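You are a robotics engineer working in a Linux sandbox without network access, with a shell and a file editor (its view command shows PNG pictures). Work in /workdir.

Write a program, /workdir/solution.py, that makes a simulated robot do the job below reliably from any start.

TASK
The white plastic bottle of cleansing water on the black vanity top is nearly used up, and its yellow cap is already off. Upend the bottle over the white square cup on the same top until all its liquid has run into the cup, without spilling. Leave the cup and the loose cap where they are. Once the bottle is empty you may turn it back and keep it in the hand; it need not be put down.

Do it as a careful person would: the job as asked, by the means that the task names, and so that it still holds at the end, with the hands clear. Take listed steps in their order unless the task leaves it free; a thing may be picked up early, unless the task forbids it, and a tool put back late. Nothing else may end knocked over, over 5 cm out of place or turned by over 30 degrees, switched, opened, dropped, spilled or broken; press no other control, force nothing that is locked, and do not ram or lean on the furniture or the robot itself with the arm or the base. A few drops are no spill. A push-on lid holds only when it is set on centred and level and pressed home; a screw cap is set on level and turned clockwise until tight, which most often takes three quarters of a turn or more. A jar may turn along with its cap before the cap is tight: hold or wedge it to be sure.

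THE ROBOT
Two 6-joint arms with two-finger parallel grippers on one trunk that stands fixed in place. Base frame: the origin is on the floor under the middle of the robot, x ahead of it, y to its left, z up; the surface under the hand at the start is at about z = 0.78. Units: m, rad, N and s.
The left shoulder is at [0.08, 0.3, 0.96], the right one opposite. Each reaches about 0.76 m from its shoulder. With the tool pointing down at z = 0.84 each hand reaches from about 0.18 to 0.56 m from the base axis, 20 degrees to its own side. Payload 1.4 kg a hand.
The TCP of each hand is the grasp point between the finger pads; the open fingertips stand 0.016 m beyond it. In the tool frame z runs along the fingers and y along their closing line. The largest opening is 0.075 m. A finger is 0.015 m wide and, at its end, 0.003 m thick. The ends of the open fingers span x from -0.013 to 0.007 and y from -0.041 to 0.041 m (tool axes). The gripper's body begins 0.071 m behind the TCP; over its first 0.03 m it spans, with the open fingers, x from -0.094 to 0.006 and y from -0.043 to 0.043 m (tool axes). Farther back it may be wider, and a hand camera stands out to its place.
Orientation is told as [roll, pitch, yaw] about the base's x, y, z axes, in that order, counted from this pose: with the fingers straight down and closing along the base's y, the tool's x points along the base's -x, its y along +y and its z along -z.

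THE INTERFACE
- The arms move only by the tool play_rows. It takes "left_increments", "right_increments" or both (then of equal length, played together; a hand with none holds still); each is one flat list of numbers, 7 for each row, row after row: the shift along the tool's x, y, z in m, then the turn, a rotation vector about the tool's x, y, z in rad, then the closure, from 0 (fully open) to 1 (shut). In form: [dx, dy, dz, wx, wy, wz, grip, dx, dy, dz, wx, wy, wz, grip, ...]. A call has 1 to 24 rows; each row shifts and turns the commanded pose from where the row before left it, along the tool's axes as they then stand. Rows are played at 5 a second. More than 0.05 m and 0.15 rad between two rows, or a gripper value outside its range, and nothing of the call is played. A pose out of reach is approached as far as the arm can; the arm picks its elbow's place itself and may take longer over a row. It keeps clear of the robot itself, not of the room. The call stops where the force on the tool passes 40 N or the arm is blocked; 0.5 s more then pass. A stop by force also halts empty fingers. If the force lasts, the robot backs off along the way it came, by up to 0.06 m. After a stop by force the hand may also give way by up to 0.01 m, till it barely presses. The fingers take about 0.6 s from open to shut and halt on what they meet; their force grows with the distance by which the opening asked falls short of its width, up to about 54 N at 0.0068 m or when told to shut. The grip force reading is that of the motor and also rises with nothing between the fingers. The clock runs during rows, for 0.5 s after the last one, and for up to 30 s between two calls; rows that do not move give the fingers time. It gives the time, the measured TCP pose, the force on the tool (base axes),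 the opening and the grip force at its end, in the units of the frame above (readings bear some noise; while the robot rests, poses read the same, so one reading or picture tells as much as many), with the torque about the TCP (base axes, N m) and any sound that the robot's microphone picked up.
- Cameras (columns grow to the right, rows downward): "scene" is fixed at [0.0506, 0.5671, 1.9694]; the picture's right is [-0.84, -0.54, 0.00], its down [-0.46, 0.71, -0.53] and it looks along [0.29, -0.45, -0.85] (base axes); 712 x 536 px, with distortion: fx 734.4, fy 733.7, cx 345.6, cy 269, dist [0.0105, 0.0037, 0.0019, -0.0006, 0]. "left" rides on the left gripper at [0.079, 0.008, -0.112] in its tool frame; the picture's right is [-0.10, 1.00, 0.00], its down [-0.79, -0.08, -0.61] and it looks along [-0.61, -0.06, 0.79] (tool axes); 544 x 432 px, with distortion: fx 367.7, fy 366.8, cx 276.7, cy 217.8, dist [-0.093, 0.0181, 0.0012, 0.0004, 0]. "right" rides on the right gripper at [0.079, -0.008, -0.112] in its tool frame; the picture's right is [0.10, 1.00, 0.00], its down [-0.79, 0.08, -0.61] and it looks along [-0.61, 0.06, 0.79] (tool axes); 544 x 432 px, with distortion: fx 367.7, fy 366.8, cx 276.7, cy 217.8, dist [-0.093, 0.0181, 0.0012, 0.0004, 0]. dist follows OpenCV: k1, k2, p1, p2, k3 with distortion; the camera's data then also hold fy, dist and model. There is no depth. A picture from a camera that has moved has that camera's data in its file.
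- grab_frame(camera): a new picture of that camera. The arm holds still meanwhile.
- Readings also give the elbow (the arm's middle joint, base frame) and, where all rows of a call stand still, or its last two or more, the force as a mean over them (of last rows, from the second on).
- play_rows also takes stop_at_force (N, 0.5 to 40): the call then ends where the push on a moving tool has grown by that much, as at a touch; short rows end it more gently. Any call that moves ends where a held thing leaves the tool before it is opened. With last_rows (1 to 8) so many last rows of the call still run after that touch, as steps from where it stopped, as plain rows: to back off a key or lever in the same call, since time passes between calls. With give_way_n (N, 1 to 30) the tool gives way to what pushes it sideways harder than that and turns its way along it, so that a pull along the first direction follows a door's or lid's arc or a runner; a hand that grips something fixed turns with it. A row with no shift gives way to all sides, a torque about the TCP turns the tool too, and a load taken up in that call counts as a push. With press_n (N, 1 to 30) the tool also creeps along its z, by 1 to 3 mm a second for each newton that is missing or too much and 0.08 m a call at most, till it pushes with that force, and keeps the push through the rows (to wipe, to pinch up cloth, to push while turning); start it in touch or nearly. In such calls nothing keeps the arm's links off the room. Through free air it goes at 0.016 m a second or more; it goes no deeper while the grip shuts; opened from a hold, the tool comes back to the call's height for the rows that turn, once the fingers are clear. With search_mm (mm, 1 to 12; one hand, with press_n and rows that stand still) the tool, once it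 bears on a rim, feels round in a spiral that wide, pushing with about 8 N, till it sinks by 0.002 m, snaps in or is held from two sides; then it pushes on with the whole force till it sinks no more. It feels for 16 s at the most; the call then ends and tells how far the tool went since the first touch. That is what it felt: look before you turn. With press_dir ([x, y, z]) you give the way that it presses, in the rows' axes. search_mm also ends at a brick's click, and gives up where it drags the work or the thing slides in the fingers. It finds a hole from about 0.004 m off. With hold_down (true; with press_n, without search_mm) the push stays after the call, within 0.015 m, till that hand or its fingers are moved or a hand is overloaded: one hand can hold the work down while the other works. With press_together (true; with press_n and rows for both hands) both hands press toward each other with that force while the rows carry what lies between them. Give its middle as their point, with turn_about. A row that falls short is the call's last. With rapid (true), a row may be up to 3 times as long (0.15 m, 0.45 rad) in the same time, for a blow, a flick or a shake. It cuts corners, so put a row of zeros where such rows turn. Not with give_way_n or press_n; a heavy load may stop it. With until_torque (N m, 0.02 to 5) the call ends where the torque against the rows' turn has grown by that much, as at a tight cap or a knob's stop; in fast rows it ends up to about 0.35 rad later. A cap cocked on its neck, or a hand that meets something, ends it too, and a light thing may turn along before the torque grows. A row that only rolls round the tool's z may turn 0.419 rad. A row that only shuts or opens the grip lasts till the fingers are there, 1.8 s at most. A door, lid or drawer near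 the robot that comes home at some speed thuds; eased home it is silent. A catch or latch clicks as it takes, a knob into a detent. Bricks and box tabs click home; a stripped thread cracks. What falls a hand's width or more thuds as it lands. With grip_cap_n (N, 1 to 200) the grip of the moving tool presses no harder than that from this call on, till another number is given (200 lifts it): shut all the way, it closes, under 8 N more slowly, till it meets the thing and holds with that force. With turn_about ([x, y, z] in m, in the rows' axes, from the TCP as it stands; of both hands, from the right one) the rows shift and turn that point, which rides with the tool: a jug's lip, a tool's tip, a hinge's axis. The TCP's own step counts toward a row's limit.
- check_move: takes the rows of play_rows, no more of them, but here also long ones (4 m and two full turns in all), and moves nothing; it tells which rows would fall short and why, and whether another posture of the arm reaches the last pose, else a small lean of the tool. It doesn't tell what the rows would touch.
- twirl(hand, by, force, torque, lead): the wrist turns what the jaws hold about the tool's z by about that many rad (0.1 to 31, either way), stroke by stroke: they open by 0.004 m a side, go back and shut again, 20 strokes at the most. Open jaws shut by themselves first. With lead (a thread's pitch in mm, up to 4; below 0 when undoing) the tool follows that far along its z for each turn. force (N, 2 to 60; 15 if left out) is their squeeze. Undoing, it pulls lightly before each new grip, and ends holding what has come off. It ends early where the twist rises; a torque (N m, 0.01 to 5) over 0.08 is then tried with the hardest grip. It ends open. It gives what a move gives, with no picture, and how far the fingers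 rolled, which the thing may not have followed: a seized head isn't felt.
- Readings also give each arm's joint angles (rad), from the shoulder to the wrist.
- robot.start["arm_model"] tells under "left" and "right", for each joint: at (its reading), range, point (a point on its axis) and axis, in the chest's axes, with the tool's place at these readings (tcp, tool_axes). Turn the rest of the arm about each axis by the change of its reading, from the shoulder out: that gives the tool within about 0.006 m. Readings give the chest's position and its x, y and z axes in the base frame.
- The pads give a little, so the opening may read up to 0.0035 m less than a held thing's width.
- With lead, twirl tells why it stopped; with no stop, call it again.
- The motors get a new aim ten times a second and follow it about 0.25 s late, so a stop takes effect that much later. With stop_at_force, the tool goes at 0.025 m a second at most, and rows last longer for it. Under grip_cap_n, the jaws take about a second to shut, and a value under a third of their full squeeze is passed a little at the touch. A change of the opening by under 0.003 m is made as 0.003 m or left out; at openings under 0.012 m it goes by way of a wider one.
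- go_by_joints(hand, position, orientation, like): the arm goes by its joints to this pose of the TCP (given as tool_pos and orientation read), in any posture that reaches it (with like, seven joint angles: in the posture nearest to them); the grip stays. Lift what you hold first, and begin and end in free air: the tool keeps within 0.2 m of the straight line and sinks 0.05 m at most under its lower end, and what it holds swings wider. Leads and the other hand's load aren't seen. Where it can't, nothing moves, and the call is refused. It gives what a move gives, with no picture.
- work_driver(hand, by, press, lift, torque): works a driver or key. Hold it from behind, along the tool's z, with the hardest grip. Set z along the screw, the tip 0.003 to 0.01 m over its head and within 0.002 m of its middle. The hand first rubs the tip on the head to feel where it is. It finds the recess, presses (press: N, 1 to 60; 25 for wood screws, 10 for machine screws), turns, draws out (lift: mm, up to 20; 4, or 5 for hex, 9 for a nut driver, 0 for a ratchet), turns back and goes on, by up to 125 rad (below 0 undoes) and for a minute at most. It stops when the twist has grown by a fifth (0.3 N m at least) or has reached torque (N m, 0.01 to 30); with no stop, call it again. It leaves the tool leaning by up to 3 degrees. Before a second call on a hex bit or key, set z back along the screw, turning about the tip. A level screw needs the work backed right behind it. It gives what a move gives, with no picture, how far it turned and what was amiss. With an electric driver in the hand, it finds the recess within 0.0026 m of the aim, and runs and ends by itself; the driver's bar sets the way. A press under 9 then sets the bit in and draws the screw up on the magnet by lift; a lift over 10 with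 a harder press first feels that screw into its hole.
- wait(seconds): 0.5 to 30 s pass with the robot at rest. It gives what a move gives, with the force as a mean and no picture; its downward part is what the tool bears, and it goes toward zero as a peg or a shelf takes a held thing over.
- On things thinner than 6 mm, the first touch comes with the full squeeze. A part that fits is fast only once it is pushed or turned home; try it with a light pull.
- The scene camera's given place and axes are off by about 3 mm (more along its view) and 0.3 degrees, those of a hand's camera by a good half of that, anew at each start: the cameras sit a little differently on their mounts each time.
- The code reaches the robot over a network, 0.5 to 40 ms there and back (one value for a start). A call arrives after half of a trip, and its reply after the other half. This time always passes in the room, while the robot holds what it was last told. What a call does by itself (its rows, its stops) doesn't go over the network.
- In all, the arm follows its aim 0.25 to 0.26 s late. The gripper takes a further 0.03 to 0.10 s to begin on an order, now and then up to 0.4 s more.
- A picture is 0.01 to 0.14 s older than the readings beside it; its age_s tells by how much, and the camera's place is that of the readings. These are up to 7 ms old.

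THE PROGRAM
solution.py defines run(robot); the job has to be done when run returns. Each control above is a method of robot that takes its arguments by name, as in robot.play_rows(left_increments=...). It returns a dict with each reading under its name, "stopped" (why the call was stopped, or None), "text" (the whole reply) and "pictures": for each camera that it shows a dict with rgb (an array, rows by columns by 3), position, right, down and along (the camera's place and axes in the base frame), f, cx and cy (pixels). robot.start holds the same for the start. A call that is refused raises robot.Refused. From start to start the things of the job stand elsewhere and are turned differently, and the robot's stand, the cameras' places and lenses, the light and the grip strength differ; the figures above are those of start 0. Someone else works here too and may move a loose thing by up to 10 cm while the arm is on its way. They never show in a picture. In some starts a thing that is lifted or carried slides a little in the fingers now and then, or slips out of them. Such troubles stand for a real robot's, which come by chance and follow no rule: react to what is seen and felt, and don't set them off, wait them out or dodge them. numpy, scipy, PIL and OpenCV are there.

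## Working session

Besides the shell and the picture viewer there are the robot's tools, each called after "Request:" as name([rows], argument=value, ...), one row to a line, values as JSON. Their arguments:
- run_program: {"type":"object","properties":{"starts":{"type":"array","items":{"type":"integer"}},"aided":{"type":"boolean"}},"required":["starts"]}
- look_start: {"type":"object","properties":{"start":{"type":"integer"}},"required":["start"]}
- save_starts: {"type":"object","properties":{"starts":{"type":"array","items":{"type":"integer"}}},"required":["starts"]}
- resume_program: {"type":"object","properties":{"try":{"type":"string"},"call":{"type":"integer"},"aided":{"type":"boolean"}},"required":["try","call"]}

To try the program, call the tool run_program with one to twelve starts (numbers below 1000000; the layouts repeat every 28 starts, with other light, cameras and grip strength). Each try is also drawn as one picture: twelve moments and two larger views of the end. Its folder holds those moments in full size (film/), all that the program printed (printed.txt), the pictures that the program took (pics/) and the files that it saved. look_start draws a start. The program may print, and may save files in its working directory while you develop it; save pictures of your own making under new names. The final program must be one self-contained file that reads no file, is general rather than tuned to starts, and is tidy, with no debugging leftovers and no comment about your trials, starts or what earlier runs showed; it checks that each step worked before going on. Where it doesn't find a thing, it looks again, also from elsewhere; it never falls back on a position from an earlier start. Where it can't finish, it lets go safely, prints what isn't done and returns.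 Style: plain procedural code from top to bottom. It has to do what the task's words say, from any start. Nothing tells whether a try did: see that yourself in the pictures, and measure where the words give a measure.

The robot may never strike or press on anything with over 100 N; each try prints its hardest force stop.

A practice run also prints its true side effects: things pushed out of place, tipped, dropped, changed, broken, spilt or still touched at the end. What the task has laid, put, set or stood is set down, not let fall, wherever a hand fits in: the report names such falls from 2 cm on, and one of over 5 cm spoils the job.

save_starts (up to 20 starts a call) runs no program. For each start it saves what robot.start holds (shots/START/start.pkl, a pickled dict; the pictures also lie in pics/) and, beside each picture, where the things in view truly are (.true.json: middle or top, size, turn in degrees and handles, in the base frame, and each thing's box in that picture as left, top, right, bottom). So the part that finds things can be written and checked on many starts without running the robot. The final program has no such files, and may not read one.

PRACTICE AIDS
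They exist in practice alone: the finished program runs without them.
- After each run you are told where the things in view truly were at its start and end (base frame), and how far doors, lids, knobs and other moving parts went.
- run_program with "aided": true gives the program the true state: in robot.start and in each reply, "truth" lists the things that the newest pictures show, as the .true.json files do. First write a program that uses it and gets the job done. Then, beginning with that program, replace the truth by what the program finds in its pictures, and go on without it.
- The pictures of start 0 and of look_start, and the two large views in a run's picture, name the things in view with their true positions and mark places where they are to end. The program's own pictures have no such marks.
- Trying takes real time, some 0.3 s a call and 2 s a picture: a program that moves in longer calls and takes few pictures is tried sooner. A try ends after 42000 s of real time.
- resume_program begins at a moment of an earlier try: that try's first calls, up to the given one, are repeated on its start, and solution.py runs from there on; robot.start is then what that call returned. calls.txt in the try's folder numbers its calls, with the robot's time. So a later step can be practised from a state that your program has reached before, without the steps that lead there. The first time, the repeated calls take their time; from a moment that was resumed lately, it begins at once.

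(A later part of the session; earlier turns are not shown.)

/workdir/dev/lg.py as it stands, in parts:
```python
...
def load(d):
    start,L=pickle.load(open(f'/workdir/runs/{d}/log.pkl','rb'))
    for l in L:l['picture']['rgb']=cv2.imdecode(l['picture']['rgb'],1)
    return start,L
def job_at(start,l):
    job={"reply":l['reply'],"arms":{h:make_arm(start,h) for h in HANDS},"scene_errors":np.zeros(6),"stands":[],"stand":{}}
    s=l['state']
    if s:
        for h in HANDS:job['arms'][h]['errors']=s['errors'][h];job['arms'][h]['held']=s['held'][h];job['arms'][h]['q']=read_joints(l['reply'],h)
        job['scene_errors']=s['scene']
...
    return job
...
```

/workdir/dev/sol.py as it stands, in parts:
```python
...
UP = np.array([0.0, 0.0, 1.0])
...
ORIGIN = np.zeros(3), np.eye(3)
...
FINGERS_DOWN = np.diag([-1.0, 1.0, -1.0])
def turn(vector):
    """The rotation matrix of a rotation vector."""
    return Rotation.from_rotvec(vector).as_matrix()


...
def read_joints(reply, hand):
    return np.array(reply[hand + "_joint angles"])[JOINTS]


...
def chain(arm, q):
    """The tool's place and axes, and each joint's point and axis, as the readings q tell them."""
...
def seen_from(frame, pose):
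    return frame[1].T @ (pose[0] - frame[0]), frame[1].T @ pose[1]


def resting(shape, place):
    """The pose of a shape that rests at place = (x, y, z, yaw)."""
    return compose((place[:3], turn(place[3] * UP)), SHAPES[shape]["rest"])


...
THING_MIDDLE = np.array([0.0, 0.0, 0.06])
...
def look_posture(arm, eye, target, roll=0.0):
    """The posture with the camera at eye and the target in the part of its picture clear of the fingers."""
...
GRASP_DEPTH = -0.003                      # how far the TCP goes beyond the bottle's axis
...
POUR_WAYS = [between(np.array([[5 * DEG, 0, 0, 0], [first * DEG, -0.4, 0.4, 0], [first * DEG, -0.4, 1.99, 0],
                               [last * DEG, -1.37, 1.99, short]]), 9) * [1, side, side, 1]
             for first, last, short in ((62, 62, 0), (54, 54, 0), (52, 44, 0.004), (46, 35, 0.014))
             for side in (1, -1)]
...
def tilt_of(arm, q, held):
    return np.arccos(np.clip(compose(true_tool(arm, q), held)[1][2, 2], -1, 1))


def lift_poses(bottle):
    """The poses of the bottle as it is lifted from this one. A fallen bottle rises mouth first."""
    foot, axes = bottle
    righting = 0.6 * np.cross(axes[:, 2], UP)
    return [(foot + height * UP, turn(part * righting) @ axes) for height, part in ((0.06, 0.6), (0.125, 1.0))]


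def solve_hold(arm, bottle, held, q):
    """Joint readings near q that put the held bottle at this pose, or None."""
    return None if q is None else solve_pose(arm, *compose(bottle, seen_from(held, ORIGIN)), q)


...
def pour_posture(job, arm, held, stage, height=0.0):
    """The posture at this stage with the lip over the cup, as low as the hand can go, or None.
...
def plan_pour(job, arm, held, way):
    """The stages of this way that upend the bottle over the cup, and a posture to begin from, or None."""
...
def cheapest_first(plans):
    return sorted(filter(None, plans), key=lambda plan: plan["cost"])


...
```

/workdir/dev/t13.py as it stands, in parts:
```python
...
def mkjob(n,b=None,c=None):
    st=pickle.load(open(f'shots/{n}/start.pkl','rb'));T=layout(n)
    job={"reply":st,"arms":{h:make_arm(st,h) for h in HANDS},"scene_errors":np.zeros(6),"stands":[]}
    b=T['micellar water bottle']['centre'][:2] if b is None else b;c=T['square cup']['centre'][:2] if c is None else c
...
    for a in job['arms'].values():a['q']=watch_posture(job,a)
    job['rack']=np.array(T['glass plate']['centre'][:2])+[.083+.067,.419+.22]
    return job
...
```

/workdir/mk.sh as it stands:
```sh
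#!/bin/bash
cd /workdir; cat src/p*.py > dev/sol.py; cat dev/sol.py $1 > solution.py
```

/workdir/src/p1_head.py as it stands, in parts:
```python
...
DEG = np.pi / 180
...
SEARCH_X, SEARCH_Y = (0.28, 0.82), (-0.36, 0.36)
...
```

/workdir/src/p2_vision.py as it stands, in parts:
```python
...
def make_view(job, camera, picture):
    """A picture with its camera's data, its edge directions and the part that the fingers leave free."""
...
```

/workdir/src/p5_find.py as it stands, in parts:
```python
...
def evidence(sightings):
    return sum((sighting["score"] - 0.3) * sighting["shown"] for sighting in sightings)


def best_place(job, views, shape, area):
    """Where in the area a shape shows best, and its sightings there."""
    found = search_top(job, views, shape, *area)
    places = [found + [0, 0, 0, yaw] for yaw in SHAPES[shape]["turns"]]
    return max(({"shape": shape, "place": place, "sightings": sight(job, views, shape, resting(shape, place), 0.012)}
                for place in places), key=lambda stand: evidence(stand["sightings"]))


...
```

```bash
cd /workdir && cat src/p4*.py src/p5*.py; cat dev/dbg.py; cat dev/x5.py; cat sm.py; cat dev/lg.py
```

```text
# ---------------------------------------------------------------- moving and looking

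FRICTION = np.array([0.002, 0.011, 0, 0, 0.003, 0])      # how far each joint rests short of its aim (rad)


def play(job, arm, postures, **options):
    """Play one row for each posture. Raises RuntimeError where they aren't followed or the bottle is lost."""
    hand = arm["hand"]
    for first in range(0, len(postures), 24):
        rows = []
        for q in postures[first:first + 24]:
            arm["drag"] = np.clip(arm["drag"] + np.clip((q - arm["q"]) / 0.003, -1, 1), -1, 1)
            (place, axes), (told, told_axes) = chain(arm, q + arm["trim"] + FRICTION * arm["drag"])[:2], arm["told"]
            rows += [*told_axes.T @ (place - told), *told_axes.T @ turn_between(told_axes, axes), arm["grip"]]
            arm["q"], arm["told"] = q, (place, axes)
        reply = job["robot"].play_rows(**{hand + "_increments": [float(value) for value in rows]}, **options)
        job["reply"] = reply
        trouble = reply["stopped"] or next((key for key in reply if "out of reach" in key), None)
        if trouble:
            arm["q"], arm["trim"], arm["drag"] = read_joints(reply, hand), np.zeros(6), np.zeros(6)
            arm["told"] = chain(arm, arm["q"])[:2]
        check_hold(job, arm)
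        if trouble:
            raise RuntimeError(f"the {hand} arm stopped short ({trouble})")


def check_hold(job, arm):
    if arm["held"] is not None and job["reply"][arm["hand"] + "_gripper_width"] < 0.036:
        arm["held"] = None
        raise RuntimeError("the bottle slipped out of the fingers")


def move(job, arm, postures, speed=0.16, turn_speed=0.55):
    """Go through the postures, at no more than speed (m/s) and turn_speed (rad/s), easing in and out."""
    path = between([arm["q"], *postures], 8)
    poses = [chain(arm, q)[:2] for q in path]
    lasts = [max(np.linalg.norm(b[0] - a[0]) / speed, np.linalg.norm(turn_between(a[1], b[1])) / turn_speed, 1e-6)
             for a, b in zip(poses, poses[1:])]
    clock = np.r_[0, np.cumsum(lasts)]
    paces = np.r_[0.4, np.ones(int(np.ceil(5 * clock[-1]))), 0.4, 0.0]
    times = np.cumsum(paces) / paces.sum() * clock[-1]
    play(job, arm, np.column_stack([np.interp(times, clock, angles) for angles in path.T]))


def trim(job, arm):
    """The soft joints come to rest beside their aim, so aim off from now on. Gives the tool's miss."""
    reached = read_joints(job["reply"], arm["hand"])
    trimmed = within_range(arm, arm["q"] + np.clip(arm["trim"] + 0.7 * (arm["q"] - reached), -0.03, 0.03))
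    arm["trim"] = trimmed - arm["q"]
    return np.linalg.norm(chain(arm, reached)[0] - chain(arm, arm["q"])[0])


def settle(job, arm):
    for _ in range(3):
        if trim(job, arm) < 0.0025:
            break
        play(job, arm, [arm["q"]] * 2)


def set_grip(job, arm, closure, **options):
    arm["grip"] = closure
    play(job, arm, [arm["q"]] * 7, **options)


def look(job, *cameras):
    return [make_view(job, c, job["robot"].grab_frame(camera=c)["pictures"][c]) for c in cameras]


def look_posture(arm, eye, target, roll=0.0):
    """The posture with the camera at eye and the target in the part of its picture clear of the fingers."""
    along = unit(np.subtract(target, eye))
    right = unit(np.cross(UP, along))
    camera, camera_axes = camera_on_tool(arm)
    axes = np.column_stack([right, np.cross(along, right), along])
    axes = axes @ turn([0, 0, roll]) @ turn([-0.27, 0, 0]) @ camera_axes.T
    return solve_pose(arm, eye - axes @ camera, axes, arm["at"])


def watch_posture(job, arm, target=(0.52, 0.0, 0.83)):
    """Where a hand waits out of the other's way, with the target in view."""
    return look_posture(arm, np.array([0.22, 0.36 * arm["side"], 1.14]), target)


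# ---------------------------------------------------------------- finding the things

# Views over the top for the left hand (the right one mirrors them): eye, target, roll.
SURVEY = [((0.36, 0.34, 1.10), (0.54, 0.04, 0.82), 0.0), ((0.32, 0.22, 1.15), (0.53, -0.02, 0.82), 0.5),
          ((0.27, 0.14, 1.16), (0.58, 0.02, 0.82), 0.0), ((0.22, 0.22, 1.10), (0.58, 0.00, 0.83), -0.4)]
SECOND_SURVEY = [((0.24, 0.30, 1.08), (0.42, 0.12, 0.82), 0.0), ((0.20, 0.16, 1.10), (0.42, -0.08, 0.82), 0.0),
                 ((0.34, 0.14, 1.12), (0.68, 0.10, 0.82), 0.0), ((0.36, 0.30, 1.08), (0.64, -0.10, 0.82), 0.0)]


def survey(job, arm, spots):
    """Look over the top from several postures, and end where the hand waits."""
    mirror = np.array([1, arm["side"], 1])
    postures = [look_posture(arm, mirror * eye, mirror * target, arm["side"] * roll) for eye, target, roll in spots]
    arm["grip"] = 0.9
    views = []
    for q in [*postures, watch_posture(job, arm)]:
        if q is not None:
            move(job, arm, [q])
            views += look(job, arm["hand"])
    return views


def evidence(sightings):
    return sum((sighting["score"] - 0.3) * sighting["shown"] for sighting in sightings)


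def best_place(job, views, shape, area):
    """Where in the area a shape shows best, and its sightings there."""
    found = search_top(job, views, shape, *area)
    places = [found + [0, 0, 0, yaw] for yaw in SHAPES[shape]["turns"]]
    return max(({"shape": shape, "place": place, "sightings": sight(job, views, shape, resting(shape, place), 0.012)}
                for place in places), key=lambda stand: evidence(stand["sightings"]))


def locate(job, name, views):
    """Find a thing anywhere on the top, upright or else fallen over. Tells whether it shows."""
    for shape in THINGS[name]:
        stand = best_place(job, views, shape, (SEARCH_X, SEARCH_Y))
        if evidence(stand["sightings"]) > 0.8:
            job["stand"][name] = stand
            job["stands"].append(stand)
            return True
    return False


def locate_again(job, name, views):
    """Find a thing where it was or near there, and keep the sightings. Tells whether it shows.

    job["stand"][name] stays the same entry as long as the thing stays in its place.
    """
    known = job["stand"][name]
    pose = resting(known["shape"], known["place"])
    near = sight(job, views, known["shape"], pose, 0.008)
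    there = [sighting for sighting in near if np.linalg.norm(misfit(job, sighting, pose)) < 6]
    if not len(there) == len(near) > 1:
        stand = best_place(job, views, known["shape"], [(at - 0.14, at + 0.14) for at in known["place"][:2]])
        if evidence(there) <= max(0.8 * evidence(stand["sightings"]), 0.1):
            if evidence(stand["sightings"]) < 0.3:
                return False
            job["stand"][name] = stand
            job["stands"].append(stand)
            return True
    known["sightings"] += there
    return True


def find_rack(job):
    """The front left corner of the rack behind the things, from the features that the surveys matched."""
    points = [np.zeros((0, 3))]
    for pair in job["pairs"]:
        origin, base, first, second = rays_in_room(job, pair)
        across = np.cross(unit(first), unit(second)) + 1e-9
        spread = np.linalg.norm(across, axis=1)
        depth = (np.cross(base, unit(second)) * across).sum(axis=1) / spread ** 2
        meet = (spread > 0.12) & (np.abs(across @ base) / spread < 0.005 * depth)
        points.append((origin + unit(first) * depth[:, None])[meet])
    x, y, z = np.vstack(points).T
    last = np.max([stand["place"][:2] for stand in job["stand"].values()], axis=0)
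    behind = (z > TOP_Z + 0.025) & (x > last[0] + 0.04) & (x < 1.05) & (y > -0.15) & (y < 0.35)
    if behind.sum() < 12:
        return last + [0.08, 0.08]
    front = np.percentile(x[behind], 20) - 0.004
    return np.array([front, max(np.percentile(y[behind & (x < front + 0.06)], 95), last[1] + 0.03)])


def find_things(job):
    """Look for bottle and cup with both hands and the scene camera, again from elsewhere if need be."""
    job["stand"], views = {}, []
    for spots in (SURVEY, SECOND_SURVEY):
        for arm in job["arms"].values():
            own = survey(job, arm, spots)
            pairs = match_features(own)
            if not arm["guess"].any():
                calibrate_wrist(job, arm, pairs)
            job["pairs"] += pairs
            views += own
        views += look(job, "scene")
        missing = [name for name in THINGS if name not in job["stand"] and not locate(job, name, views)]
        if not missing:
            adjust(job)
            job["rack"] = find_rack(job)
            return
    raise RuntimeError(f"no {' and no '.join(missing)} is in sight")


def has_moved(job, views, needed=None):
    """Look whether the things still stand in their places. The hands may hide any but the needed one."""
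    before = dict(job["stand"])
    for name in before:
        if not locate_again(job, name, views) and name == needed:
            raise RuntimeError(f"the {name} is no longer in sight")
    adjust(job)
    return any(np.linalg.norm(job["stand"][name]["place"][:2] - old["place"][:2]) > 0.008
               for name, old in before.items())


def between_pads(pose):
    """The bottle's pose in the tool's frame, once the pads have centred it."""
    return pose[0] * [1, 0, 1], turn([0, np.arctan2(pose[1][0, 2], pose[1][2, 2]), 0])


BOTTLE_WALL = round_rings([(z, BOTTLE_RADIUS) for z in np.arange(0.008, 0.086, 0.0007)], 120)
SLIDE_SIZES = np.array([0.005, 0.002, 5 * DEG, 3 * DEG])     # along the tool's x and z, pivot and spin


def label_marks(view, blur):
    """The edges of the print that run across the held bottle, which light and gloss change little."""
    log = np.log(view["red"] + 15)
    slope = cv2.Sobel(cv2.GaussianBlur(log, (0, 0), blur) - cv2.GaussianBlur(log, (0, 0), blur, sigmaY=2.5 * blur), -1, 0, 1) * blur / 8
    return slope / np.hypot(slope, 0.04) * view["load"]


def wall_pixels(arm, view, spots, held):
    foot, axes = seen_from(camera_on_tool(arm), held)
    return np.float32(to_pixels(view, spots @ axes.T + foot))


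def note_label(arm, view):
    """Keep the picture of the freshly gripped bottle, and the spots of its wall that show in it."""
    to_eye = unit(seen_from(arm["held"], camera_on_tool(arm))[0] - BOTTLE_WALL)
    spots = BOTTLE_WALL[(to_eye * BOTTLE_WALL)[:, :2].sum(axis=1) > 0.3 * BOTTLE_RADIUS]
    spots = spots[sample(view["load"], wall_pixels(arm, view, spots, arm["held"])) > 0]
    arm["label"], arm["slide"] = (view, spots, arm["held"]), np.zeros(4)


def slid(held, slide):
    """The bottle's pose in the tool's frame after a slide, given in units of SLIDE_SIZES."""
    x, z, pivot, spin = slide * SLIDE_SIZES
    return compose(compose(([x, 0, z], turn([0, pivot, 0])), held), (np.zeros(3), turn(spin * UP)))


def slide_by_label(arm, view):
    """The slide that lays the label of the first picture over this one, or None where too little print shows."""
    first_view, spots, first_held = arm["label"]
    if len(spots) < 500:
        return None

    def read(marks, slide):
        pixels = wall_pixels(arm, view, spots, slid(first_held, slide))
        return cv2.remap(marks, pixels[None], None, cv2.INTER_LINEAR)[0]

    def misses(slide):
        return np.r_[read(now, slide) - first, slide - arm["slide"]]

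    guesses = [arm["slide"] + [x, 0, pivot, 0] for x in np.arange(-4, 4.1, 0.25) for pivot in np.arange(-4, 4.1, 0.5)]
    for blur in (4.0, 2.5, 1.3):
        first, now = read(label_marks(first_view, blur), np.zeros(4)), label_marks(view, blur)
        origin = min(guesses, key=lambda slide: np.linalg.norm(misses(slide))) - 1
        best = origin + least_squares(lambda step: misses(origin + step), np.ones(4), diff_step=0.01).x
        guesses = [best, arm["slide"]]
    arm["fit"] = np.corrcoef(first, read(now, best))[0, 1]
    return best if np.corrcoef(first, read(now, best))[0, 1] > 0.6 else None


def slide_by_outline(arm, view):
    """The slide as the bottle's outline shows it.

    That is less exact, and shade makes the neck look short: only a clear pivot or a longer neck counts.
    """
    camera, first_held = camera_on_tool(arm), arm["label"][2]
    fit = fit_outline({**view, "free": view["free"] + view["load"]}, "bottle", seen_from(camera, arm["held"]), 0.012)
    if fit is None or fit["score"] < CLEAR_SCORE:
        return arm["slide"]

    def misses(step):
        seen = seen_from(camera, slid(first_held, arm["slide"] + step))
        return np.r_[step / 2, fit["rows"] @ change_between(fit["pose"], seen) + fit["rest"]]

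    step = least_squares(misses, np.zeros(4)).x
    x, _, pivot, _ = step * SLIDE_SIZES
    return arm["slide"] + step * [x < -0.006, 0, abs(pivot) > 4 * DEG, 0]


def has_slid(arm, view):
    """Follow the held bottle, which may slide or turn between the pads. Tells whether it just has."""
    before, slide = arm["held"], slide_by_label(arm, view)
    arm["slide"] = slide_by_outline(arm, view) if slide is None else slide
    arm["held"] = between_pads(slid(arm["label"][2], arm["slide"]))
    return np.linalg.norm(change_between(before, arm["held"]) * [1, 1, 1, 0.1, 0.1, 0.1]) > 0.004


# ======== development wrapper (not part of the final program)
import pickle as _pk, time as _tm, sys as _sys, traceback as _tb
np.set_printoptions(precision=1, suppress=True, linewidth=200)
_LOG=[];_S={};_OUT=[]
def _say(*a): _OUT.append(' '.join(str(x) for x in a))
def _truth(r):
    T=r.get('truth')
    if T is None:return
    T=T.get('things',T) if isinstance(T,dict) else T
    for t in T:
        k={'micellar water bottle':'bottle','square cup':'cup'}.get(t['name'])
        if k:
            held=any(a['held'] for a in _S['job']['arms'].values()) if 'job' in _S else False
            if k in _S and not(held and k=='bottle') and np.linalg.norm(np.subtract(t['centre'],_S[k]['centre']))>.004:_say('!!TRUE MOVE',k,'call',len(_LOG),np.array(_S[k]['centre'])*1e3,np.array(t['centre'])*1e3,t.get('tilt'))
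            _S[k]=t
class _P:
    def __init__(s,robot):s.robot=robot;s.start=s.r=robot.start;s.Refused=robot.Refused;_truth(s.start);s.n=0
    def _do(s,f,k):
        r=getattr(s.robot,f)(**k);s.r=r;s.n+=1;_truth(r)
        if r['stopped'] or any('out of reach' in x for x in r):_say('!!STOP',s.n,r['stopped'],[(x,r[x]) for x in r if 'out of reach' in x])
        if any('sound' in x or 'heard' in x for x in r):_say('!!SOUND',s.n,[(x,r[x]) for x in r if 'sound' in x or 'heard' in x])
        return r
    def play_rows(s,**k):return s._do('play_rows',k)
    def wait(s,**k):return s._do('wait',k)
    def grab_frame(s,camera):
        r=s.robot.grab_frame(camera=camera);s.n+=1;_truth(r);p=dict(r['pictures'][camera]);job=_S.get('job')
        _LOG.append(dict(camera=camera,reply={k:v for k,v in s.r.items() if k not in('pictures','truth','text')},picture=p,truth={k:_S.get(k) for k in('bottle','cup')},n=s.n,
            state=None if job is None else dict(errors={h:a['errors'] for h,a in job['arms'].items()},held={h:a['held'] for h,a in job['arms'].items()},scene=job['scene_errors'],shapes={k:v['shape'] for k,v in job.get('stand',{}).items()},places={k:v['place'] for k,v in job.get('stand',{}).items()})))
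        return r
def _wrap(name,after):
    f=globals()[name]
    def g(job,*a,**k):
        _S['job']=job;t=_tm.process_time()
        try:r=f(job,*a,**k)
        except Exception as e:_say('!!',name,repr(e));raise
        after(job,r,_tm.process_time()-t,*a);return r
    globals()[name]=g
def _err(job,n):
    return (job['stand'][n]['place'][:2]-_S[n]['centre'][:2])*1e3 if n in _S and n in job['stand'] else job['stand'][n]['place'][:2]*1e3
def _at(job):return f"[{job['robot'].n} t{job['reply']['time']:.0f}]"
def _a_locate(job,r,t,name,views):
    st=job['stand'].get(name)
    if not r:_say(_at(job),' locate',name,'NOT FOUND');return
    ss=[s for s in _S.get('last',[]) ]
    i=[k for k,x in enumerate(job['stands']) if x is st][0]
    _say(_at(job),' locate',st['shape'],'#%d'%i,' '.join(f"{s['view']['camera'][0]}{s['score']:.2f}/{np.linalg.norm(misfit(job,s,resting(st['shape'],st['place']))):.1f}" for s in st['sightings'] if any(s['view'] is v for v in views)),f'{t:.1f}s')
_wrap('locate',_a_locate);_wrap('locate_again',_a_locate)
_wrap('adjust',lambda job,r,t:_say('  adjust',{n:_err(job,n) for n in job['stand']},f'{t:.1f}s'))
_wrap('find_rack',lambda job,r,t:_say('rack',r*1e3,{h:a['errors'][:6]/DEG for h,a in job['arms'].items()}))
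_wrap('choose_grasp',lambda job,r,t:_say(_at(job),'GRASP',r['arm']['hand'],round(r['swing']/DEG),round(r['pitch']/DEG),round(r['cost'],1)))
_wrap('carry_to_cup',lambda job,r,t,arm:_say(_at(job),'POUR',r[0]/DEG,r[-1]/DEG,len(r)))
def _miss(job,arm):return (chain(arm,read_joints(job['reply'],arm['hand']))[0]-chain(arm,arm['q'])[0])*1e3
_wrap('settle',lambda job,r,t,arm:_say('  settled',_miss(job,arm)))
def _a_hand(arm,view,r):
    job=_S['job'];q=read_joints(job['reply'],arm['hand']);B=compose(true_tool(arm,q),arm['held']);lip,ax=lip_of(B);c=job['stand']['cup']['place']
    h=arm['held'];d=arm['slide']*SLIDE_SIZES
    x=f"{_at(job)} H tilt {tilt_of(arm,q,h)/DEG:.0f} lip {(lip-c[:3]-CUP_HEIGHT*UP)*1e3} miss {np.linalg.norm(_miss(job,arm)):.1f} slid {d[:2]*1e3} {d[2]/DEG:.1f} fit {arm.get('fit',0):.2f} w {job['reply'][arm['hand']+'_gripper_width']*1e3:.1f} {'SLID' if r else ''}"
    if 'bottle' in _S and 'cup' in _S:x+=f" TRUE {_S['bottle'].get('tilt')} rel {((B[0]+ax*.066-c[:3])-(np.array(_S['bottle']['centre'])-np.r_[_S['cup']['centre'][:2],.78]))*1e3}"
    _say(x)
_hs=has_slid
def has_slid(arm,view):
    r=_hs(arm,view);_a_hand(arm,view,r);return r
_PL=[]
_play=play
def play(job,arm,postures,**o):
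    q0=arm['q'].copy();tr=arm['trim'].copy()
    try:_play(job,arm,postures,**o)
    finally:_PL.append(dict(hand=arm['hand'],q0=q0,path=np.array(postures),trim=tr,reached=read_joints(job['reply'],arm['hand']),held=arm['held'] is not None,n=job['robot'].n,t=job['reply']['time'],force=job['reply'][arm['hand']+'_wrist_force'],w=job['reply'][arm['hand']+'_gripper_width']))
_run=run
def run(robot):
    p=_P(robot);import builtins;out=[]
    globals()['print']=lambda *a:(_say('PRINT',*a),out.append(' '.join(map(str,a))))
    try:
        _run(p)
        if 'extra' in globals():extra(_S['job'])
    except Exception:_say(_tb.format_exc());out.append('CRASH '+_tb.format_exc()[-200:])
    open('out.txt','w').write('\n'.join(_OUT)+'\n')
    _pk.dump(_PL,open('plays.pkl','wb'))
    for l in _LOG:l['picture']['rgb']=cv2.imencode('.png',np.ascontiguousarray(l['picture']['rgb']))[1]
    _pk.dump((robot.start,_LOG),open('log.pkl','wb'));builtins.print('|'.join(out)[:400])

def extra(job):
    arm=next(a for a in job['arms'].values() if a['held'])
    move(job,arm,[arm['lifted']],.1)
    job['stand']['cup']['place']=np.r_[.50,-.02,.78,0]
    watch(job,arm,job['stand']['cup']['place'][:3])
    look(job,OTHER[arm['hand']],'scene')
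    Q=[pour_posture(job,arm,arm['held'],s) for s in POUR_WAYS[0][2:]]
    move(job,arm,[raised(arm,Q[0],.04)]+Q,.1,.4)
    look(job,OTHER[arm['hand']])
    job['robot'].wait(seconds=5)
    up=raised(arm,Q[-1],.04)
    play(job,arm,[up,Q[-1]]*6+[Q[-1]]*4)
    job['robot'].wait(seconds=3)
    look(job,OTHER[arm['hand']],arm['hand'])
    move(job,arm,Q[::-1]+[raised(arm,Q[0],.04),arm['lifted']],.1,.4)
    look(job,'scene',OTHER[arm['hand']])
import sys,re,glob,numpy as np
for d in sorted(glob.glob(f'/workdir/runs/{int(sys.argv[1]):03d}_*'),key=lambda d:int(d.split('start')[-1])):
    try:T=open(d+'/out.txt').read().replace('array','')
    except Exception:print(d,'no out');continue
    T=re.sub(' +',' ',T);L=T.split('\n');o=[]
    rel=[];lips=[];last=''
    for l in L:
        if 'GRASP' in l or 'POUR' in l or l.startswith('!!') or 'Trouble' in l or 'SLID' in l or 'Error' in l or 'Not done' in l:o.append(l[:150])
        m=re.search(r'H tilt (\d+) lip \[(.*?)\].*slid (\[.*?\] \S+)(?:.*TRUE (\S+) rel \[(.*?)\])?',l)
        if m:
            last=f"end tilt {m[1]}/{m[4]} slid {m[3]}"
            if int(m[1])>85:
                lips.append([float(x) for x in m[2].split()])
                if m[5]:rel.append([float(x) for x in m[5].split()])
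    np.set_printoptions(precision=0,suppress=True)
    print(d.split('_')[-1],' ; '.join(o),'|',last,*( ['rel',np.min(rel,0),np.max(rel,0)] if rel else []))
import pickle,sys,cv2,numpy as np
sys.path.insert(0,'/workdir/dev')
from sol import *
def standing(p):return resting('cup',p)
def load(d):
    start,L=pickle.load(open(f'/workdir/runs/{d}/log.pkl','rb'))
    for l in L:l['picture']['rgb']=cv2.imdecode(l['picture']['rgb'],1)
    return start,L
def job_at(start,l):
    job={"reply":l['reply'],"arms":{h:make_arm(start,h) for h in HANDS},"scene_errors":np.zeros(6),"stands":[],"stand":{}}
    s=l['state']
    if s:
        for h in HANDS:job['arms'][h]['errors']=s['errors'][h];job['arms'][h]['held']=s['held'][h];job['arms'][h]['q']=read_joints(l['reply'],h)
        job['scene_errors']=s['scene']
        for k,v in s['places'].items():job['stand'][k]={'shape':s.get('shapes',{}).get(k,k),'place':v,'sightings':[]};job['stands'].append(job['stand'][k])
    return job
def montage(ims,cols,f,w=None):
    if w:ims=[cv2.resize(i,(w,int(w*432/544)),interpolation=cv2.INTER_AREA) for i in ims]
    while len(ims)%cols:ims.append(np.zeros_like(ims[0]))
    cv2.imwrite(f,np.vstack([np.hstack(ims[i:i+cols]) for i in range(0,len(ims),cols)])[:,:,::-1])
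def draw(im,view,name,pose,col=(0,255,0)):
    p,n=outline(view,name,pose,5.);px=to_pixels(view,p@pose[1].T+pose[0])
    for x,y in px:
        if 0<=x<im.shape[1] and 0<=y<im.shape[0]:im[int(y+.5)%im.shape[0],int(x+.5)%im.shape[1]]=col
```

```bash
cd /workdir && cat dev/t13.py dev/t50.py; cat > dev/t51.py <<'E'
import sys,time;sys.path.insert(0,'/workdir/dev')
from lg import *
np.set_printoptions(precision=3,suppress=True)
for d,c in (('023_start63',41),('021_start37',40)):
    start,L=load(d)
    idx=[i for i,l in enumerate(L) if l['n']>c]
    print(d,[(L[i]['n'],L[i]['camera'][0]) for i in idx][:40])
    # first survey after the slip
    ii=idx[:11]
    job=job_at(start,L[ii[0]]);views=[]
    for i in ii:
        l=L[i];job['reply']=l['reply']
        for a in job['arms'].values():a['held']=None
        views.append(make_view(job,l['camera'],l['picture']))
    job['stand']={}
    for shape in ('bottle','fallen bottle'):
        t=time.time();st=best_place(job,views,shape,(SEARCH_X,SEARCH_Y))
        print(shape,st['place'],st['place'][3]/DEG,evidence(st['sightings']),[round(s['score'],2) for s in st['sightings']],round(time.time()-t,1))
    print(L[ii[-1]]['truth']['bottle'])
E
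python dev/t51.py
```

```text
import sys,pickle,time,json;sys.path.insert(0,'dev')
from sol import *
np.set_printoptions(precision=2,suppress=True,linewidth=170)
def layout(n):
    import glob
    T={}
    for f in glob.glob(f'shots/{n}/pics/*.true.json'):
        j=json.load(open(f));j=j.get('things',j) if isinstance(j,dict) else j
        for t in j:T[t['name']]=t
    return T
def mkjob(n,b=None,c=None):
    st=pickle.load(open(f'shots/{n}/start.pkl','rb'));T=layout(n)
    job={"reply":st,"arms":{h:make_arm(st,h) for h in HANDS},"scene_errors":np.zeros(6),"stands":[]}
    b=T['micellar water bottle']['centre'][:2] if b is None else b;c=T['square cup']['centre'][:2] if c is None else c
    job['stand']={'bottle':{'shape':'bottle','place':np.r_[b,.78,0]},'cup':{'shape':'cup','place':np.r_[c,.78,T['square cup']['yaw']*DEG]}}
    for a in job['arms'].values():a['q']=watch_posture(job,a)
    job['rack']=np.array(T['glass plate']['centre'][:2])+[.083+.067,.419+.22]
    return job
if __name__=='__main__':
  for n in range(int(sys.argv[1]),int(sys.argv[2])):
    job=mkjob(n);t=time.time();out=''
    for h,arm in job['arms'].items():
        G=sorted(filter(None,[plan_grasp(job,arm,s*DEG,20*DEG) for s in range(-45,46,15)]),key=lambda p:p['cost'])
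        held=between_pads(seen_from((np.array([-.003,0,.078]),turn([0,20*DEG-np.pi/2,0])@FINGERS_DOWN),(np.zeros(3),np.eye(3))))
        P=cheapest_first([plan_pour(job,arm,held,w) for w in POUR_WAYS])
        out+=f" | {h[0]} G{len(G)} "+(f"{G[0]['swing']/DEG:.0f}:{G[0]['cost']:.1f}" if G else '')+' P '+' '.join(f"{np.sign(p['stages'][0][2])*p['stages'][0][0]/DEG:.0f}:{p['cost']:.1f}t{tilt_of(arm,pour_posture(job,arm,held,p['stages'][-1]),held)/DEG:.0f}" for p in P[:2])+f" ({len(P)})"
        if G and P: out+=' C%s'%(plan_carry(job,arm,held,G[0]['lift'][-1],P[0]['ready']) is not None)
    print(n,job['stand']['bottle']['place'][:2],job['stand']['cup']['place'][:2],out,round(time.time()-t,1))
import sys;sys.path.insert(0,'/workdir/dev')
from t13 import *
for n in eval(sys.argv[1]):
    out=[];t=time.time()
    for yaw in range(-150,181,30):
        job=mkjob(n);S=job['stand']['bottle'];S['shape']='fallen bottle';a=yaw*DEG
        S['place']=np.r_[S['place'][:2]+.07*np.array([np.cos(a),np.sin(a)]),.78,a]
        try:
            g=choose_grasp(job);arm=g['arm'];P=cheapest_first(plan_pour(job,arm,g['held'],w) for w in POUR_WAYS)
            ok=any(plan_carry(job,arm,g['held'],g['lift'][-1],p['ready']) for p in P)
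            out.append(f"{arm['hand'][0]}{g['pitch']/DEG:.0f}t{tilt_of(arm,pour_posture(job,arm,g['held'],P[0]['stages'][-1]),g['held'])/DEG:.0f}{'' if ok else '!'}")
        except RuntimeError:out.append('-')
    print(n,mkjob(n)['stand']['bottle']['place'][:2],job['stand']['cup']['place'][:2],' '.join(f'{o:9s}' for o in out),round(time.time()-t),flush=True)
023_start63 [(46, 'l'), (48, 'l'), (50, 'l'), (52, 'l'), (54, 'l'), (56, 'r'), (58, 'r'), (60, 'r'), (62, 'r'), (64, 'r'), (65, 's'), (67, 'l'), (69, 'l'), (71, 'l'), (73, 'l'), (75, 'l'), (77, 'r'), (79, 'r'), (81, 'r'), (83, 'r'), (85, 'r'), (86, 's'), (88, 'l'), (90, 'l'), (92, 'l'), (94, 'l'), (96, 'l'), (98, 'r'), (100, 'r'), (102, 'r'), (104, 'r'), (106, 'r'), (107, 's'), (109, 'l'), (111, 'l'), (113, 'l'), (115, 'l'), (117, 'l'), (119, 'r'), (121, 'r')]
bottle [0.656 0.092 0.78  0.   ] 0.0 0.16989639872141213 [np.float64(0.63)] 1.8
fallen bottle [ 0.576 -0.056  0.78   5.794] 332.0 5.8389200685198315 [np.float64(0.7), np.float64(0.83), np.float64(0.72), np.float64(0.73), np.float64(0.76), np.float64(0.91), np.float64(0.93), np.float64(0.92), np.float64(0.92), np.float64(0.91), np.float64(0.88)] 39.0
{'name': 'micellar water bottle', 'centre': [0.576, -0.059, 0.804], 'size': [0.048, 0.048, 0.133], 'yaw': 65.0, 'tilt': 90, 'foot_top_z': [0.771, 0.837]}
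021_start37 [(45, 'l'), (47, 'l'), (49, 'l'), (51, 'l'), (53, 'l'), (55, 'r'), (57, 'r'), (59, 'r'), (61, 'r'), (63, 'r'), (64, 's'), (66, 'l'), (68, 'l'), (70, 'l'), (72, 'l'), (74, 'l'), (76, 'r'), (78, 'r'), (80, 'r'), (82, 'r'), (84, 'r'), (85, 's'), (87, 'l'), (89, 'l'), (91, 'l'), (93, 'l'), (95, 'l'), (97, 'r'), (99, 'r'), (101, 'r'), (103, 'r'), (105, 'r'), (106, 's'), (108, 'l'), (110, 'l'), (112, 'l'), (114, 'l'), (116, 'l'), (118, 'r'), (120, 'r')]
bottle [0.636 0.144 0.78  0.   ] 0.0 0 [] 1.7
fallen bottle [ 0.492 -0.136  0.78   5.934] 340.0 4.197755784936129 [np.float64(0.95), np.float64(0.96), np.float64(0.85), np.float64(0.8), np.float64(0.76), np.float64(0.9), np.float64(0.79), np.float64(0.83), np.float64(0.88)] 37.4
{'name': 'micellar water bottle', 'centre': [0.493, -0.136, 0.804], 'size': [0.048, 0.048, 0.133], 'yaw': -108.0, 'tilt': 89, 'foot_top_z': [0.774, 0.834]}
```

```bash
cd /workdir && cat > dev/t52.py <<'E'
import sys;sys.path.insert(0,'/workdir/dev')
from t13 import *
import sol
def why(job,arm,swing,pitch,gh):
    stand = job["stand"]["bottle"]
    foot, axes = resting(stand["shape"], stand["place"])
    middle = foot + axes @ THING_MIDDLE
    bearing = np.arctan2(*(middle - arm["points"][0])[1::-1])
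    axes = axes @ turn(swing * UP)
    tool = np.array([GRASP_DEPTH, 0, gh]), turn([0, pitch - np.pi / 2, 0]) @ FINGERS_DOWN
    held = seen_from(tool, ORIGIN)
    eye = middle + turn((bearing + np.clip(swing, -0.6, 0.6)) * UP) @ [-0.29, 0, 0.98 - middle[2]]
    q=look_posture(arm, eye, middle);s='L' if q is not None else '-'
    if q is None:q=arm['at']
    approach = [(foot - back * axes[:, 0] + up * UP, axes) for back, up in ((0.075, 0.005), (0.04, 0.002), (0, 0))]
    for bottle in approach + lift_poses((foot, axes)):
        r=solve_hold(arm, bottle, held, q);s+='o' if r is not None else '-'
        if r is not None:q=r
    return s
for n,pl in ((7,(.576,-.059,-25)),(9,(.493,-.136,-18)),(4,None),(10,None)):
  for yaw in ([0] if pl else [-120,-60,0,60,120,180]):
    job=mkjob(n);S=job['stand']['bottle'];S['shape']='fallen bottle';a=yaw*DEG
    S['place']=np.r_[pl[:2],.78,pl[2]*DEG] if pl else np.r_[S['place'][:2]+.07*np.array([np.cos(a),np.sin(a)]),.78,a]
    print(n,S['place'][:2],round(S['place'][3]/DEG))
    for h,arm in job['arms'].items():
        print('   ',h[0],' '.join(f"{p}:{why(job,arm,0,p*DEG,.078)}" for p in (-60,-48,-40,-20,0,20,40,55)))
E
python dev/t52.py
```

```text
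7 [ 0.58 -0.06] -25
    l -60:Looooo -48:Looooo -40:L--ooo -20:L----o 0:L----- 20:L----- 40:L----- 55:L-----
    r -60:Looooo -48:Looooo -40:Looooo -20:L---oo 0:L----- 20:L----- 40:L----- 55:L-----
9 [ 0.49 -0.14] -18
    l -60:Looooo -48:Looooo -40:L-oooo -20:L----o 0:L----- 20:L----- 40:L----- 55:L-----
    r -60:Looooo -48:Looooo -40:Looooo -20:Looooo 0:L-oooo 20:L----o 40:L----- 55:L-----
4 [ 0.64 -0.09] -120
    l -60:L----- -48:L----- -40:L----- -20:L----- 0:L----- 20:L----- 40:L----- 55:L-----
    r -60:L----- -48:L----- -40:L----- -20:L----- 0:L----- 20:L----- 40:L----- 55:L-----
4 [ 0.71 -0.09] -60
    l -60:L----- -48:L----- -40:L----- -20:L----- 0:L----- 20:L----- 40:L----- 55:L-----
    r -60:L----- -48:L----- -40:L----- -20:L----- 0:L----- 20:L----- 40:L----- 55:L-----
4 [ 0.74 -0.03] 0
    l -60:L----- -48:L----- -40:L----- -20:L----- 0:L----- 20:L----- 40:L----- 55:L-----
    r -60:L---oo -48:L----o -40:L----- -20:L----- 0:L----- 20:L----- 40:L----- 55:L-----
4 [0.71 0.03] 60
    l -60:L----- -48:L----- -40:L----- -20:L----- 0:L----- 20:L----- 40:L----- 55:L-----
    r -60:L----o -48:L----- -40:L----- -20:L----- 0:L----- 20:L----- 40:L----- 55:L-----
4 [0.64 0.03] 120
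    l -60:L----- -48:L----- -40:L----- -20:L----- 0:L----- 20:L----- 40:L----- 55:L-----
    r -60:L----- -48:L----- -40:L----- -20:L----- 0:L----- 20:L----- 40:L----- 55:L-----
4 [ 0.6  -0.03] 180
    l -60:L----- -48:L----- -40:L----- -20:L----- 0:L----- 20:L----- 40:L----- 55:L-----
    r -60:L----- -48:L----- -40:L----- -20:L----- 0:L----- 20:L----- 40:L----- 55:L-----
10 [ 0.59 -0.12] -120
    l -60:L----- -48:L----- -40:L----- -20:L----- 0:L----- 20:L----- 40:L----- 55:L-----
    r -60:L----- -48:L----- -40:L----- -20:L----- 0:L----- 20:L----- 40:L----- 55:L-----
10 [ 0.66 -0.12] -60
    l -60:L---oo -48:L----o -40:L----- -20:L----- 0:L----- 20:L----- 40:L----- 55:L-----
    r -60:L----- -48:L----- -40:L----- -20:L----- 0:L----- 20:L----- 40:L----- 55:L-----
10 [ 0.69 -0.06] 0
    l -60:L----o -48:L----- -40:L----- -20:L----- 0:L----- 20:L----- 40:L----- 55:L-----
    r -60:Looooo -48:L---oo -40:L---oo -20:L----- 0:L----- 20:L----- 40:L----- 55:L-----
10 [ 0.66 -0.  ] 60
    l -60:L----- -48:L----- -40:L----- -20:L----- 0:L----- 20:L----- 40:L----- 55:L-----
    r -60:Looooo -48:L---oo -40:L---oo -20:L----- 0:L----- 20:L----- 40:L----- 55:L-----
10 [ 0.59 -0.  ] 120
    l -60:L----- -48:L----- -40:L----- -20:L----- 0:L----- 20:L----- 40:L----- 55:L-----
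    r -60:L----- -48:L----- -40:L----- -20:L----- 0:L----- 20:L----- 40:L----- 55:L-----
10 [ 0.55 -0.06] 180
    l -60:L----- -48:L----- -40:L----- -20:L----- 0:L----- 20:L----- 40:L----- 55:L-----
    r -60:L----- -48:L----- -40:L----- -20:L----- 0:L----- 20:L----- 40:L----- 55:L-----
```

```bash
cd /workdir && cat > dev/t53.py <<'E'
import sys;sys.path.insert(0,'/workdir/dev')
from t13 import *
import sol
for n in (7,9,4,10,0,1):
    job=mkjob(n);print(n,job['stand']['cup']['place'][:2])
    for h,arm in job['arms'].items():
        o=''
        for p in (-66,-60,-54,-48,-40,-20):
            tool = np.array([GRASP_DEPTH, 0, .078]), turn([0, p*DEG - np.pi / 2, 0]) @ FINGERS_DOWN
            held = seen_from(tool, ORIGIN)
            P=cheapest_first(plan_pour(job,arm,held,w) for w in POUR_WAYS)
            o+=f" {p}:{len(P)}"+(f"/t{tilt_of(arm,pour_posture(job,arm,held,P[0]['stages'][-1]),held)/DEG:.0f}" if P else '')
        print('  ',h[0],o)
E
python dev/t53.py; python dev/t13.py 0 28 | cut -c1-230
```

```text
7 [0.65 0.08]
   l  -66:0 -60:6/t156 -54:6/t158 -48:6/t160 -40:6/t162 -20:6/t165
   r  -66:0 -60:0 -54:0 -48:0 -40:0 -20:0
9 [0.63 0.13]
   l  -66:0 -60:8/t164 -54:8/t166 -48:8/t168 -40:8/t170 -20:8/t174
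   r  -66:0 -60:0 -54:0 -48:0 -40:0 -20:0
4 [0.51 0.03]
   l  -66:0 -60:8/t164 -54:8/t166 -48:8/t168 -40:8/t170 -20:8/t174
   r  -66:0 -60:8/t164 -54:8/t166 -48:8/t168 -40:8/t170 -20:8/t174
10 [0.62 0.06]
   l  -66:0 -60:8/t164 -54:8/t166 -48:8/t168 -40:8/t170 -20:8/t174
   r  -66:0 -60:4/t153 -54:4/t155 -48:6/t160 -40:6/t157 -20:4/t157
0 [0.47 0.08]
   l  -66:0 -60:8/t164 -54:8/t166 -48:8/t168 -40:8/t170 -20:8/t174
   r  -66:0 -60:8/t164 -54:8/t166 -48:8/t168 -40:8/t170 -20:8/t174
1 [0.46 0.05]
   l  -66:0 -60:8/t164 -54:8/t166 -48:8/t168 -40:8/t170 -20:8/t174
   r  -66:0 -60:8/t164 -54:8/t166 -48:8/t168 -40:8/t170 -20:8/t174
0 [ 0.53 -0.07] [0.47 0.08]  | l G3 30:2.1 P -62:4.3t150 62:4.3t150 (8) CTrue | r G7 0:1.6 P 62:4.3t150 -62:4.3t150 (8) CTrue 1.2
1 [ 0.45 -0.16] [0.46 0.05]  | l G3 0:1.5 P -62:4.3t150 62:4.3t150 (8) CTrue | r G7 45:2.7 P 62:4.3t150 -62:4.3t150 (8) CTrue 1.2
2 [ 0.62 -0.07] [0.54 0.05]  | l G1 30:3.5 P -62:4.3t150 62:4.3t150 (8) CTrue | r G5 0:1.5 P -54:4.6t148 54:4.6t148 (8) CTrue 1.2
3 [ 0.5  -0.09] [0.63 0.08]  | l G7 0:1.5 P -52:5.2t144 52:5.2t144 (6) CTrue | r G7 30:2.1 P  (0) 0.7
4 [ 0.67 -0.03] [0.51 0.03]  | l G1 -30:5.9 P -62:4.3t150 62:4.3t150 (8) CTrue | r G3 15:1.6 P -62:4.3t150 62:4.3t150 (8) CTrue 1.2
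5 [ 0.68 -0.02] [ 0.5  -0.01]  | l G1 -15:4.4 P -62:4.3t150 62:4.3t150 (8) CTrue | r G2 30:2.5 P -62:4.3t150 62:4.3t150 (8) CTrue 1.2
6 [ 0.65 -0.1 ] [ 0.43 -0.03]  | l G1 -15:2.9 P 62:4.3t150 -62:4.3t150 (8) CTrue | r G5 0:1.5 P 62:4.3t150 -62:4.3t150 (8) CTrue 1.2
7 [ 0.51 -0.03] [0.65 0.08]  | l G7 0:1.5 P 46:6.0t139 52:6.5t137 (2) CTrue | r G7 0:1.6 P  (0) 0.5
8 [0.52 0.02] [0.61 0.14]  | l G7 0:1.5 P -62:4.3t150 62:4.3t150 (8) CTrue | r G7 0:1.5 P  (0) 0.7
9 [ 0.55 -0.08] [0.63 0.13]  | l G7 0:1.5 P -54:4.6t148 -62:4.8t150 (8) CTrue | r G7 0:1.5 P  (0) 0.7
10 [ 0.62 -0.06] [0.62 0.06]  | l G2 30:2.1 P 52:5.2t144 -52:5.2t144 (6) CTrue | r G7 0:1.5 P  (0) 0.8
11 [ 0.45 -0.08] [ 0.61 -0.04]  | l G7 0:1.5 P -46:6.5t137 46:6.5t137 (2) CTrue | r G7 30:2.3 P 52:5.1t144 -52:5.1t144 (6) CTrue 1.0
12 [ 0.51 -0.04] [ 0.61 -0.05]  | l G7 0:1.5 P -46:6.6t137 46:6.6t137 (2) CTrue | r G7 15:1.6 P 54:4.9t148 -54:4.9t148 (8) CTrue 1.0
13 [ 0.5  -0.01] [0.57 0.19]  | l G7 0:1.5 P -62:4.3t150 62:4.3t150 (8) CTrue | r G7 0:1.5 P  (0) 0.8
14 [0.51 0.03] [0.58 0.16]  | l G6 0:1.5 P 62:4.3t150 -62:4.3t150 (8) CTrue | r G7 0:1.5 P  (0) 0.8
15 [ 0.49 -0.01] [0.63 0.13]  | l G7 0:1.5 P -54:4.8t148 -52:5.0t144 (8) CTrue | r G7 15:1.6 P  (0) 0.8
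16 [0.62 0.08] [0.53 0.03]  | l G2 -45:3.3 P -62:4.3t150 62:4.3t150 (8) CTrue | r G0  P 62:4.3t150 -62:4.3t150 (8) 1.3
17 [ 0.63 -0.06] [0.43 0.1 ]  | l G3 15:1.6 P -62:4.3t150 62:4.3t150 (8) CTrue | r G7 0:1.5 P 62:4.3t150 -62:4.3t150 (8) CTrue 1.4
18 [ 0.67 -0.04] [0.56 0.1 ]  | l G0  P 62:4.3t150 -62:4.3t150 (8) | r G5 0:1.5 P -46:6.4t137 46:6.4t137 (2) CTrue 1.1
19 [ 0.53 -0.1 ] [0.55 0.1 ]  | l G6 0:1.5 P 62:4.3t150 -62:4.3t150 (8) CTrue | r G7 15:1.7 P 46:6.2t139 -46:6.2t139 (4) CTrue 1.1
20 [ 0.39 -0.07] [0.59 0.12]  | l G7 15:2.0 P -54:6.0t148 -62:6.2t150 (8) CTrue | r G6 -45:2.7 P  (0) 0.8
21 [ 0.54 -0.11] [0.6  0.05]  | l G5 0:1.5 P 54:4.7t148 -54:4.7t148 (8) CTrue | r G7 0:1.6 P -46:6.4t139 46:6.4t139 (2) CTrue 1.1
22 [ 0.42 -0.1 ] [0.41 0.14]  | l G5 0:1.5 P -62:4.3t150 62:4.3t150 (8) CTrue | r G7 -45:2.7 P 62:4.3t150 54:4.4t148 (8) CTrue 1.4
23 [ 0.62 -0.  ] [ 0.48 -0.07]  | l G4 0:1.5 P 62:4.3t150 -62:4.3t150 (8) CTrue | r G2 45:5.0 P -62:4.3t150 62:4.3t150 (8) CTrue 1.4
24 [ 0.61 -0.12] [0.59 0.04]  | l G3 15:1.7 P 52:5.0t144 54:5.6t148 (7) CTrue | r G7 0:1.5 P 46:5.9t139 52:6.7t141 (2) CTrue 1.0
25 [ 0.48 -0.07] [0.44 0.05]  | l G1 45:2.7 P 62:4.3t150 -62:4.3t150 (8) CTrue | r G6 30:2.1 P -62:4.3t150 62:4.3t150 (8) CTrue 1.4
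26 [0.45 0.06] [0.64 0.13]  | l G7 -30:2.2 P 46:5.7t139 52:6.6t144 (3) CTrue | r G7 0:1.5 P  (0) 0.6
27 [ 0.59 -0.01] [0.48 0.04]  | l G0  P 62:4.3t150 -62:4.3t150 (8) | r G3 30:2.1 P -62:4.3t150 62:4.3t150 (8) CTrue 1.3
```

```bash
cd /workdir && sed -n 36,46p runs/023_start63/calls.txt | cut -c1-200; cat > dev/mkres.py <<'E'
import pickle,sys,base64,zlib
st,_=pickle.load(open(f'/workdir/runs/{sys.argv[1]}/log.pkl','rb'))
import numpy as np
def plain(x):
    if isinstance(x,dict):return {k:plain(v) for k,v in x.items() if k not in('rgb','text','truth')}
    if isinstance(x,np.ndarray):return x.tolist()
    return x
print('\n_ORIG=',repr(plain(st)))
print('''
_ma=make_arm
def make_arm(start,hand):
    arm=_ma(_ORIG,hand)
    arm['q']=read_joints(start,hand);arm['told']=chain(arm,arm['q'])[:2]
    return arm
_eb=empty_bottle;_first=[1]
def empty_bottle(job):
    if _first:
        _first.clear();raise RuntimeError('resumed')
    return _eb(job)
''')
E
./mk.sh; python dev/mkres.py 023_start63 > dev/x6.py; cat dev/sol.py dev/dbg.py dev/x6.py dev/x3.py > solution.py; cat dev/x3.py; python -c "import solution"
```

```text
36 51.3 s grab_frame
37 53.9 s play_rows
38 55.8 s play_rows
39 57.7 s play_rows
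40 57.7 s grab_frame
41 59.8 s play_rows
42 62.1 s play_rows
43 64.1 s play_rows
44 67.8 s play_rows
45 70.3 s play_rows
46 70.4 s grab_frame

def extra(job):
    for arm in job['arms'].values():
        if arm['held']:
            move(job,arm,[arm['lifted']],.1)
            look(job,OTHER[arm['hand']],'scene')
```

Request:
resume_program(try="runs/023_start63", call=41, aided=true)

```text
start 63: the program ran to its end; ended at 417 s after 188 calls; force stops 0; side effects: polish remover tipped; spilled 36 ml or g; something was spilt; picture: runs/025_start63/film.png
truly, at the start (base frame, m): micellar water bottle middle [0.505, -0.025, 0.846], turned 9.0 degrees; square cup middle [0.654, 0.077, 0.826], turned 132.0 degrees; wide vanity drawer middle [0.522, -0.307, 0.682], slid to 0.024 (shut 0.0, open 0.281); blush palette lid middle [0.454, -0.225, 0.662], turned to -0.0 degrees (shut 0.0, open 130.0); contour palette lid middle [0.463, -0.375, 0.662], turned to -0.0 degrees (shut 0.0, open 130.0); glass plate middle [0.607, -0.459, 0.782], turned -88.0 degrees; top vanity drawer middle [0.542, 0.032, 0.653], slid to 0.0 (shut 0.0, open 0.281); lid middle [0.69, -0.04, 0.789], turned -90.0 degrees; foundation bottle middle [0.792, 0.158, 0.862], turned -90.0 degrees; end vanity drawer middle [0.548, -0.674, 0.682], slid to 0.0 (shut 0.0, open 0.281)
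truly, at the end (base frame, m): micellar water bottle middle [0.665, 0.078, 0.892], turned -37.0 degrees; square cup middle [0.652, 0.077, 0.826], turned 127.0 degrees
truly, parts that move: wide vanity drawer slides from 0 (shut) to 281 (open) mm: 24 at the start, 24 to 24 on the way, 24 at the end; blush palette lid turns from 0 (shut) to 130 (open) degrees: -0 at the start, -0 to -0 on the way, -0 at the end; contour palette lid turns from 0 (shut) to 130 (open) degrees: -0 at the start, -0 to -0 on the way, -0 at the end; top vanity drawer slides from 0 (shut) to 281 (open) mm: 0 at the start, 0 to 0 on the way, 0 at the end; end vanity drawer slides from 0 (shut) to 281 (open) mm: 0 at the start, 0 to 0 on the way, 0 at the end; trinket box lid turns from 0 (shut) to 95 (open) degrees: -0 at the start, -0 to -0 on the way, -0 at the end; lash case lid turns from 0 (shut) to 100 (open) degrees: -0 at the start, -0 to -0 on the way, -0 at the end; palette lid turns from 0 (shut) to 130 (open) degrees: -0 at the start, -0 to -0 on the way, -0 at the end
Trouble: resumed|Trouble: the bottle slipped out of the fingers|Trouble: no bottle is in sight|Trouble: no bottle is in sight|Not done: the bottle has not been emptied into the cup.
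```

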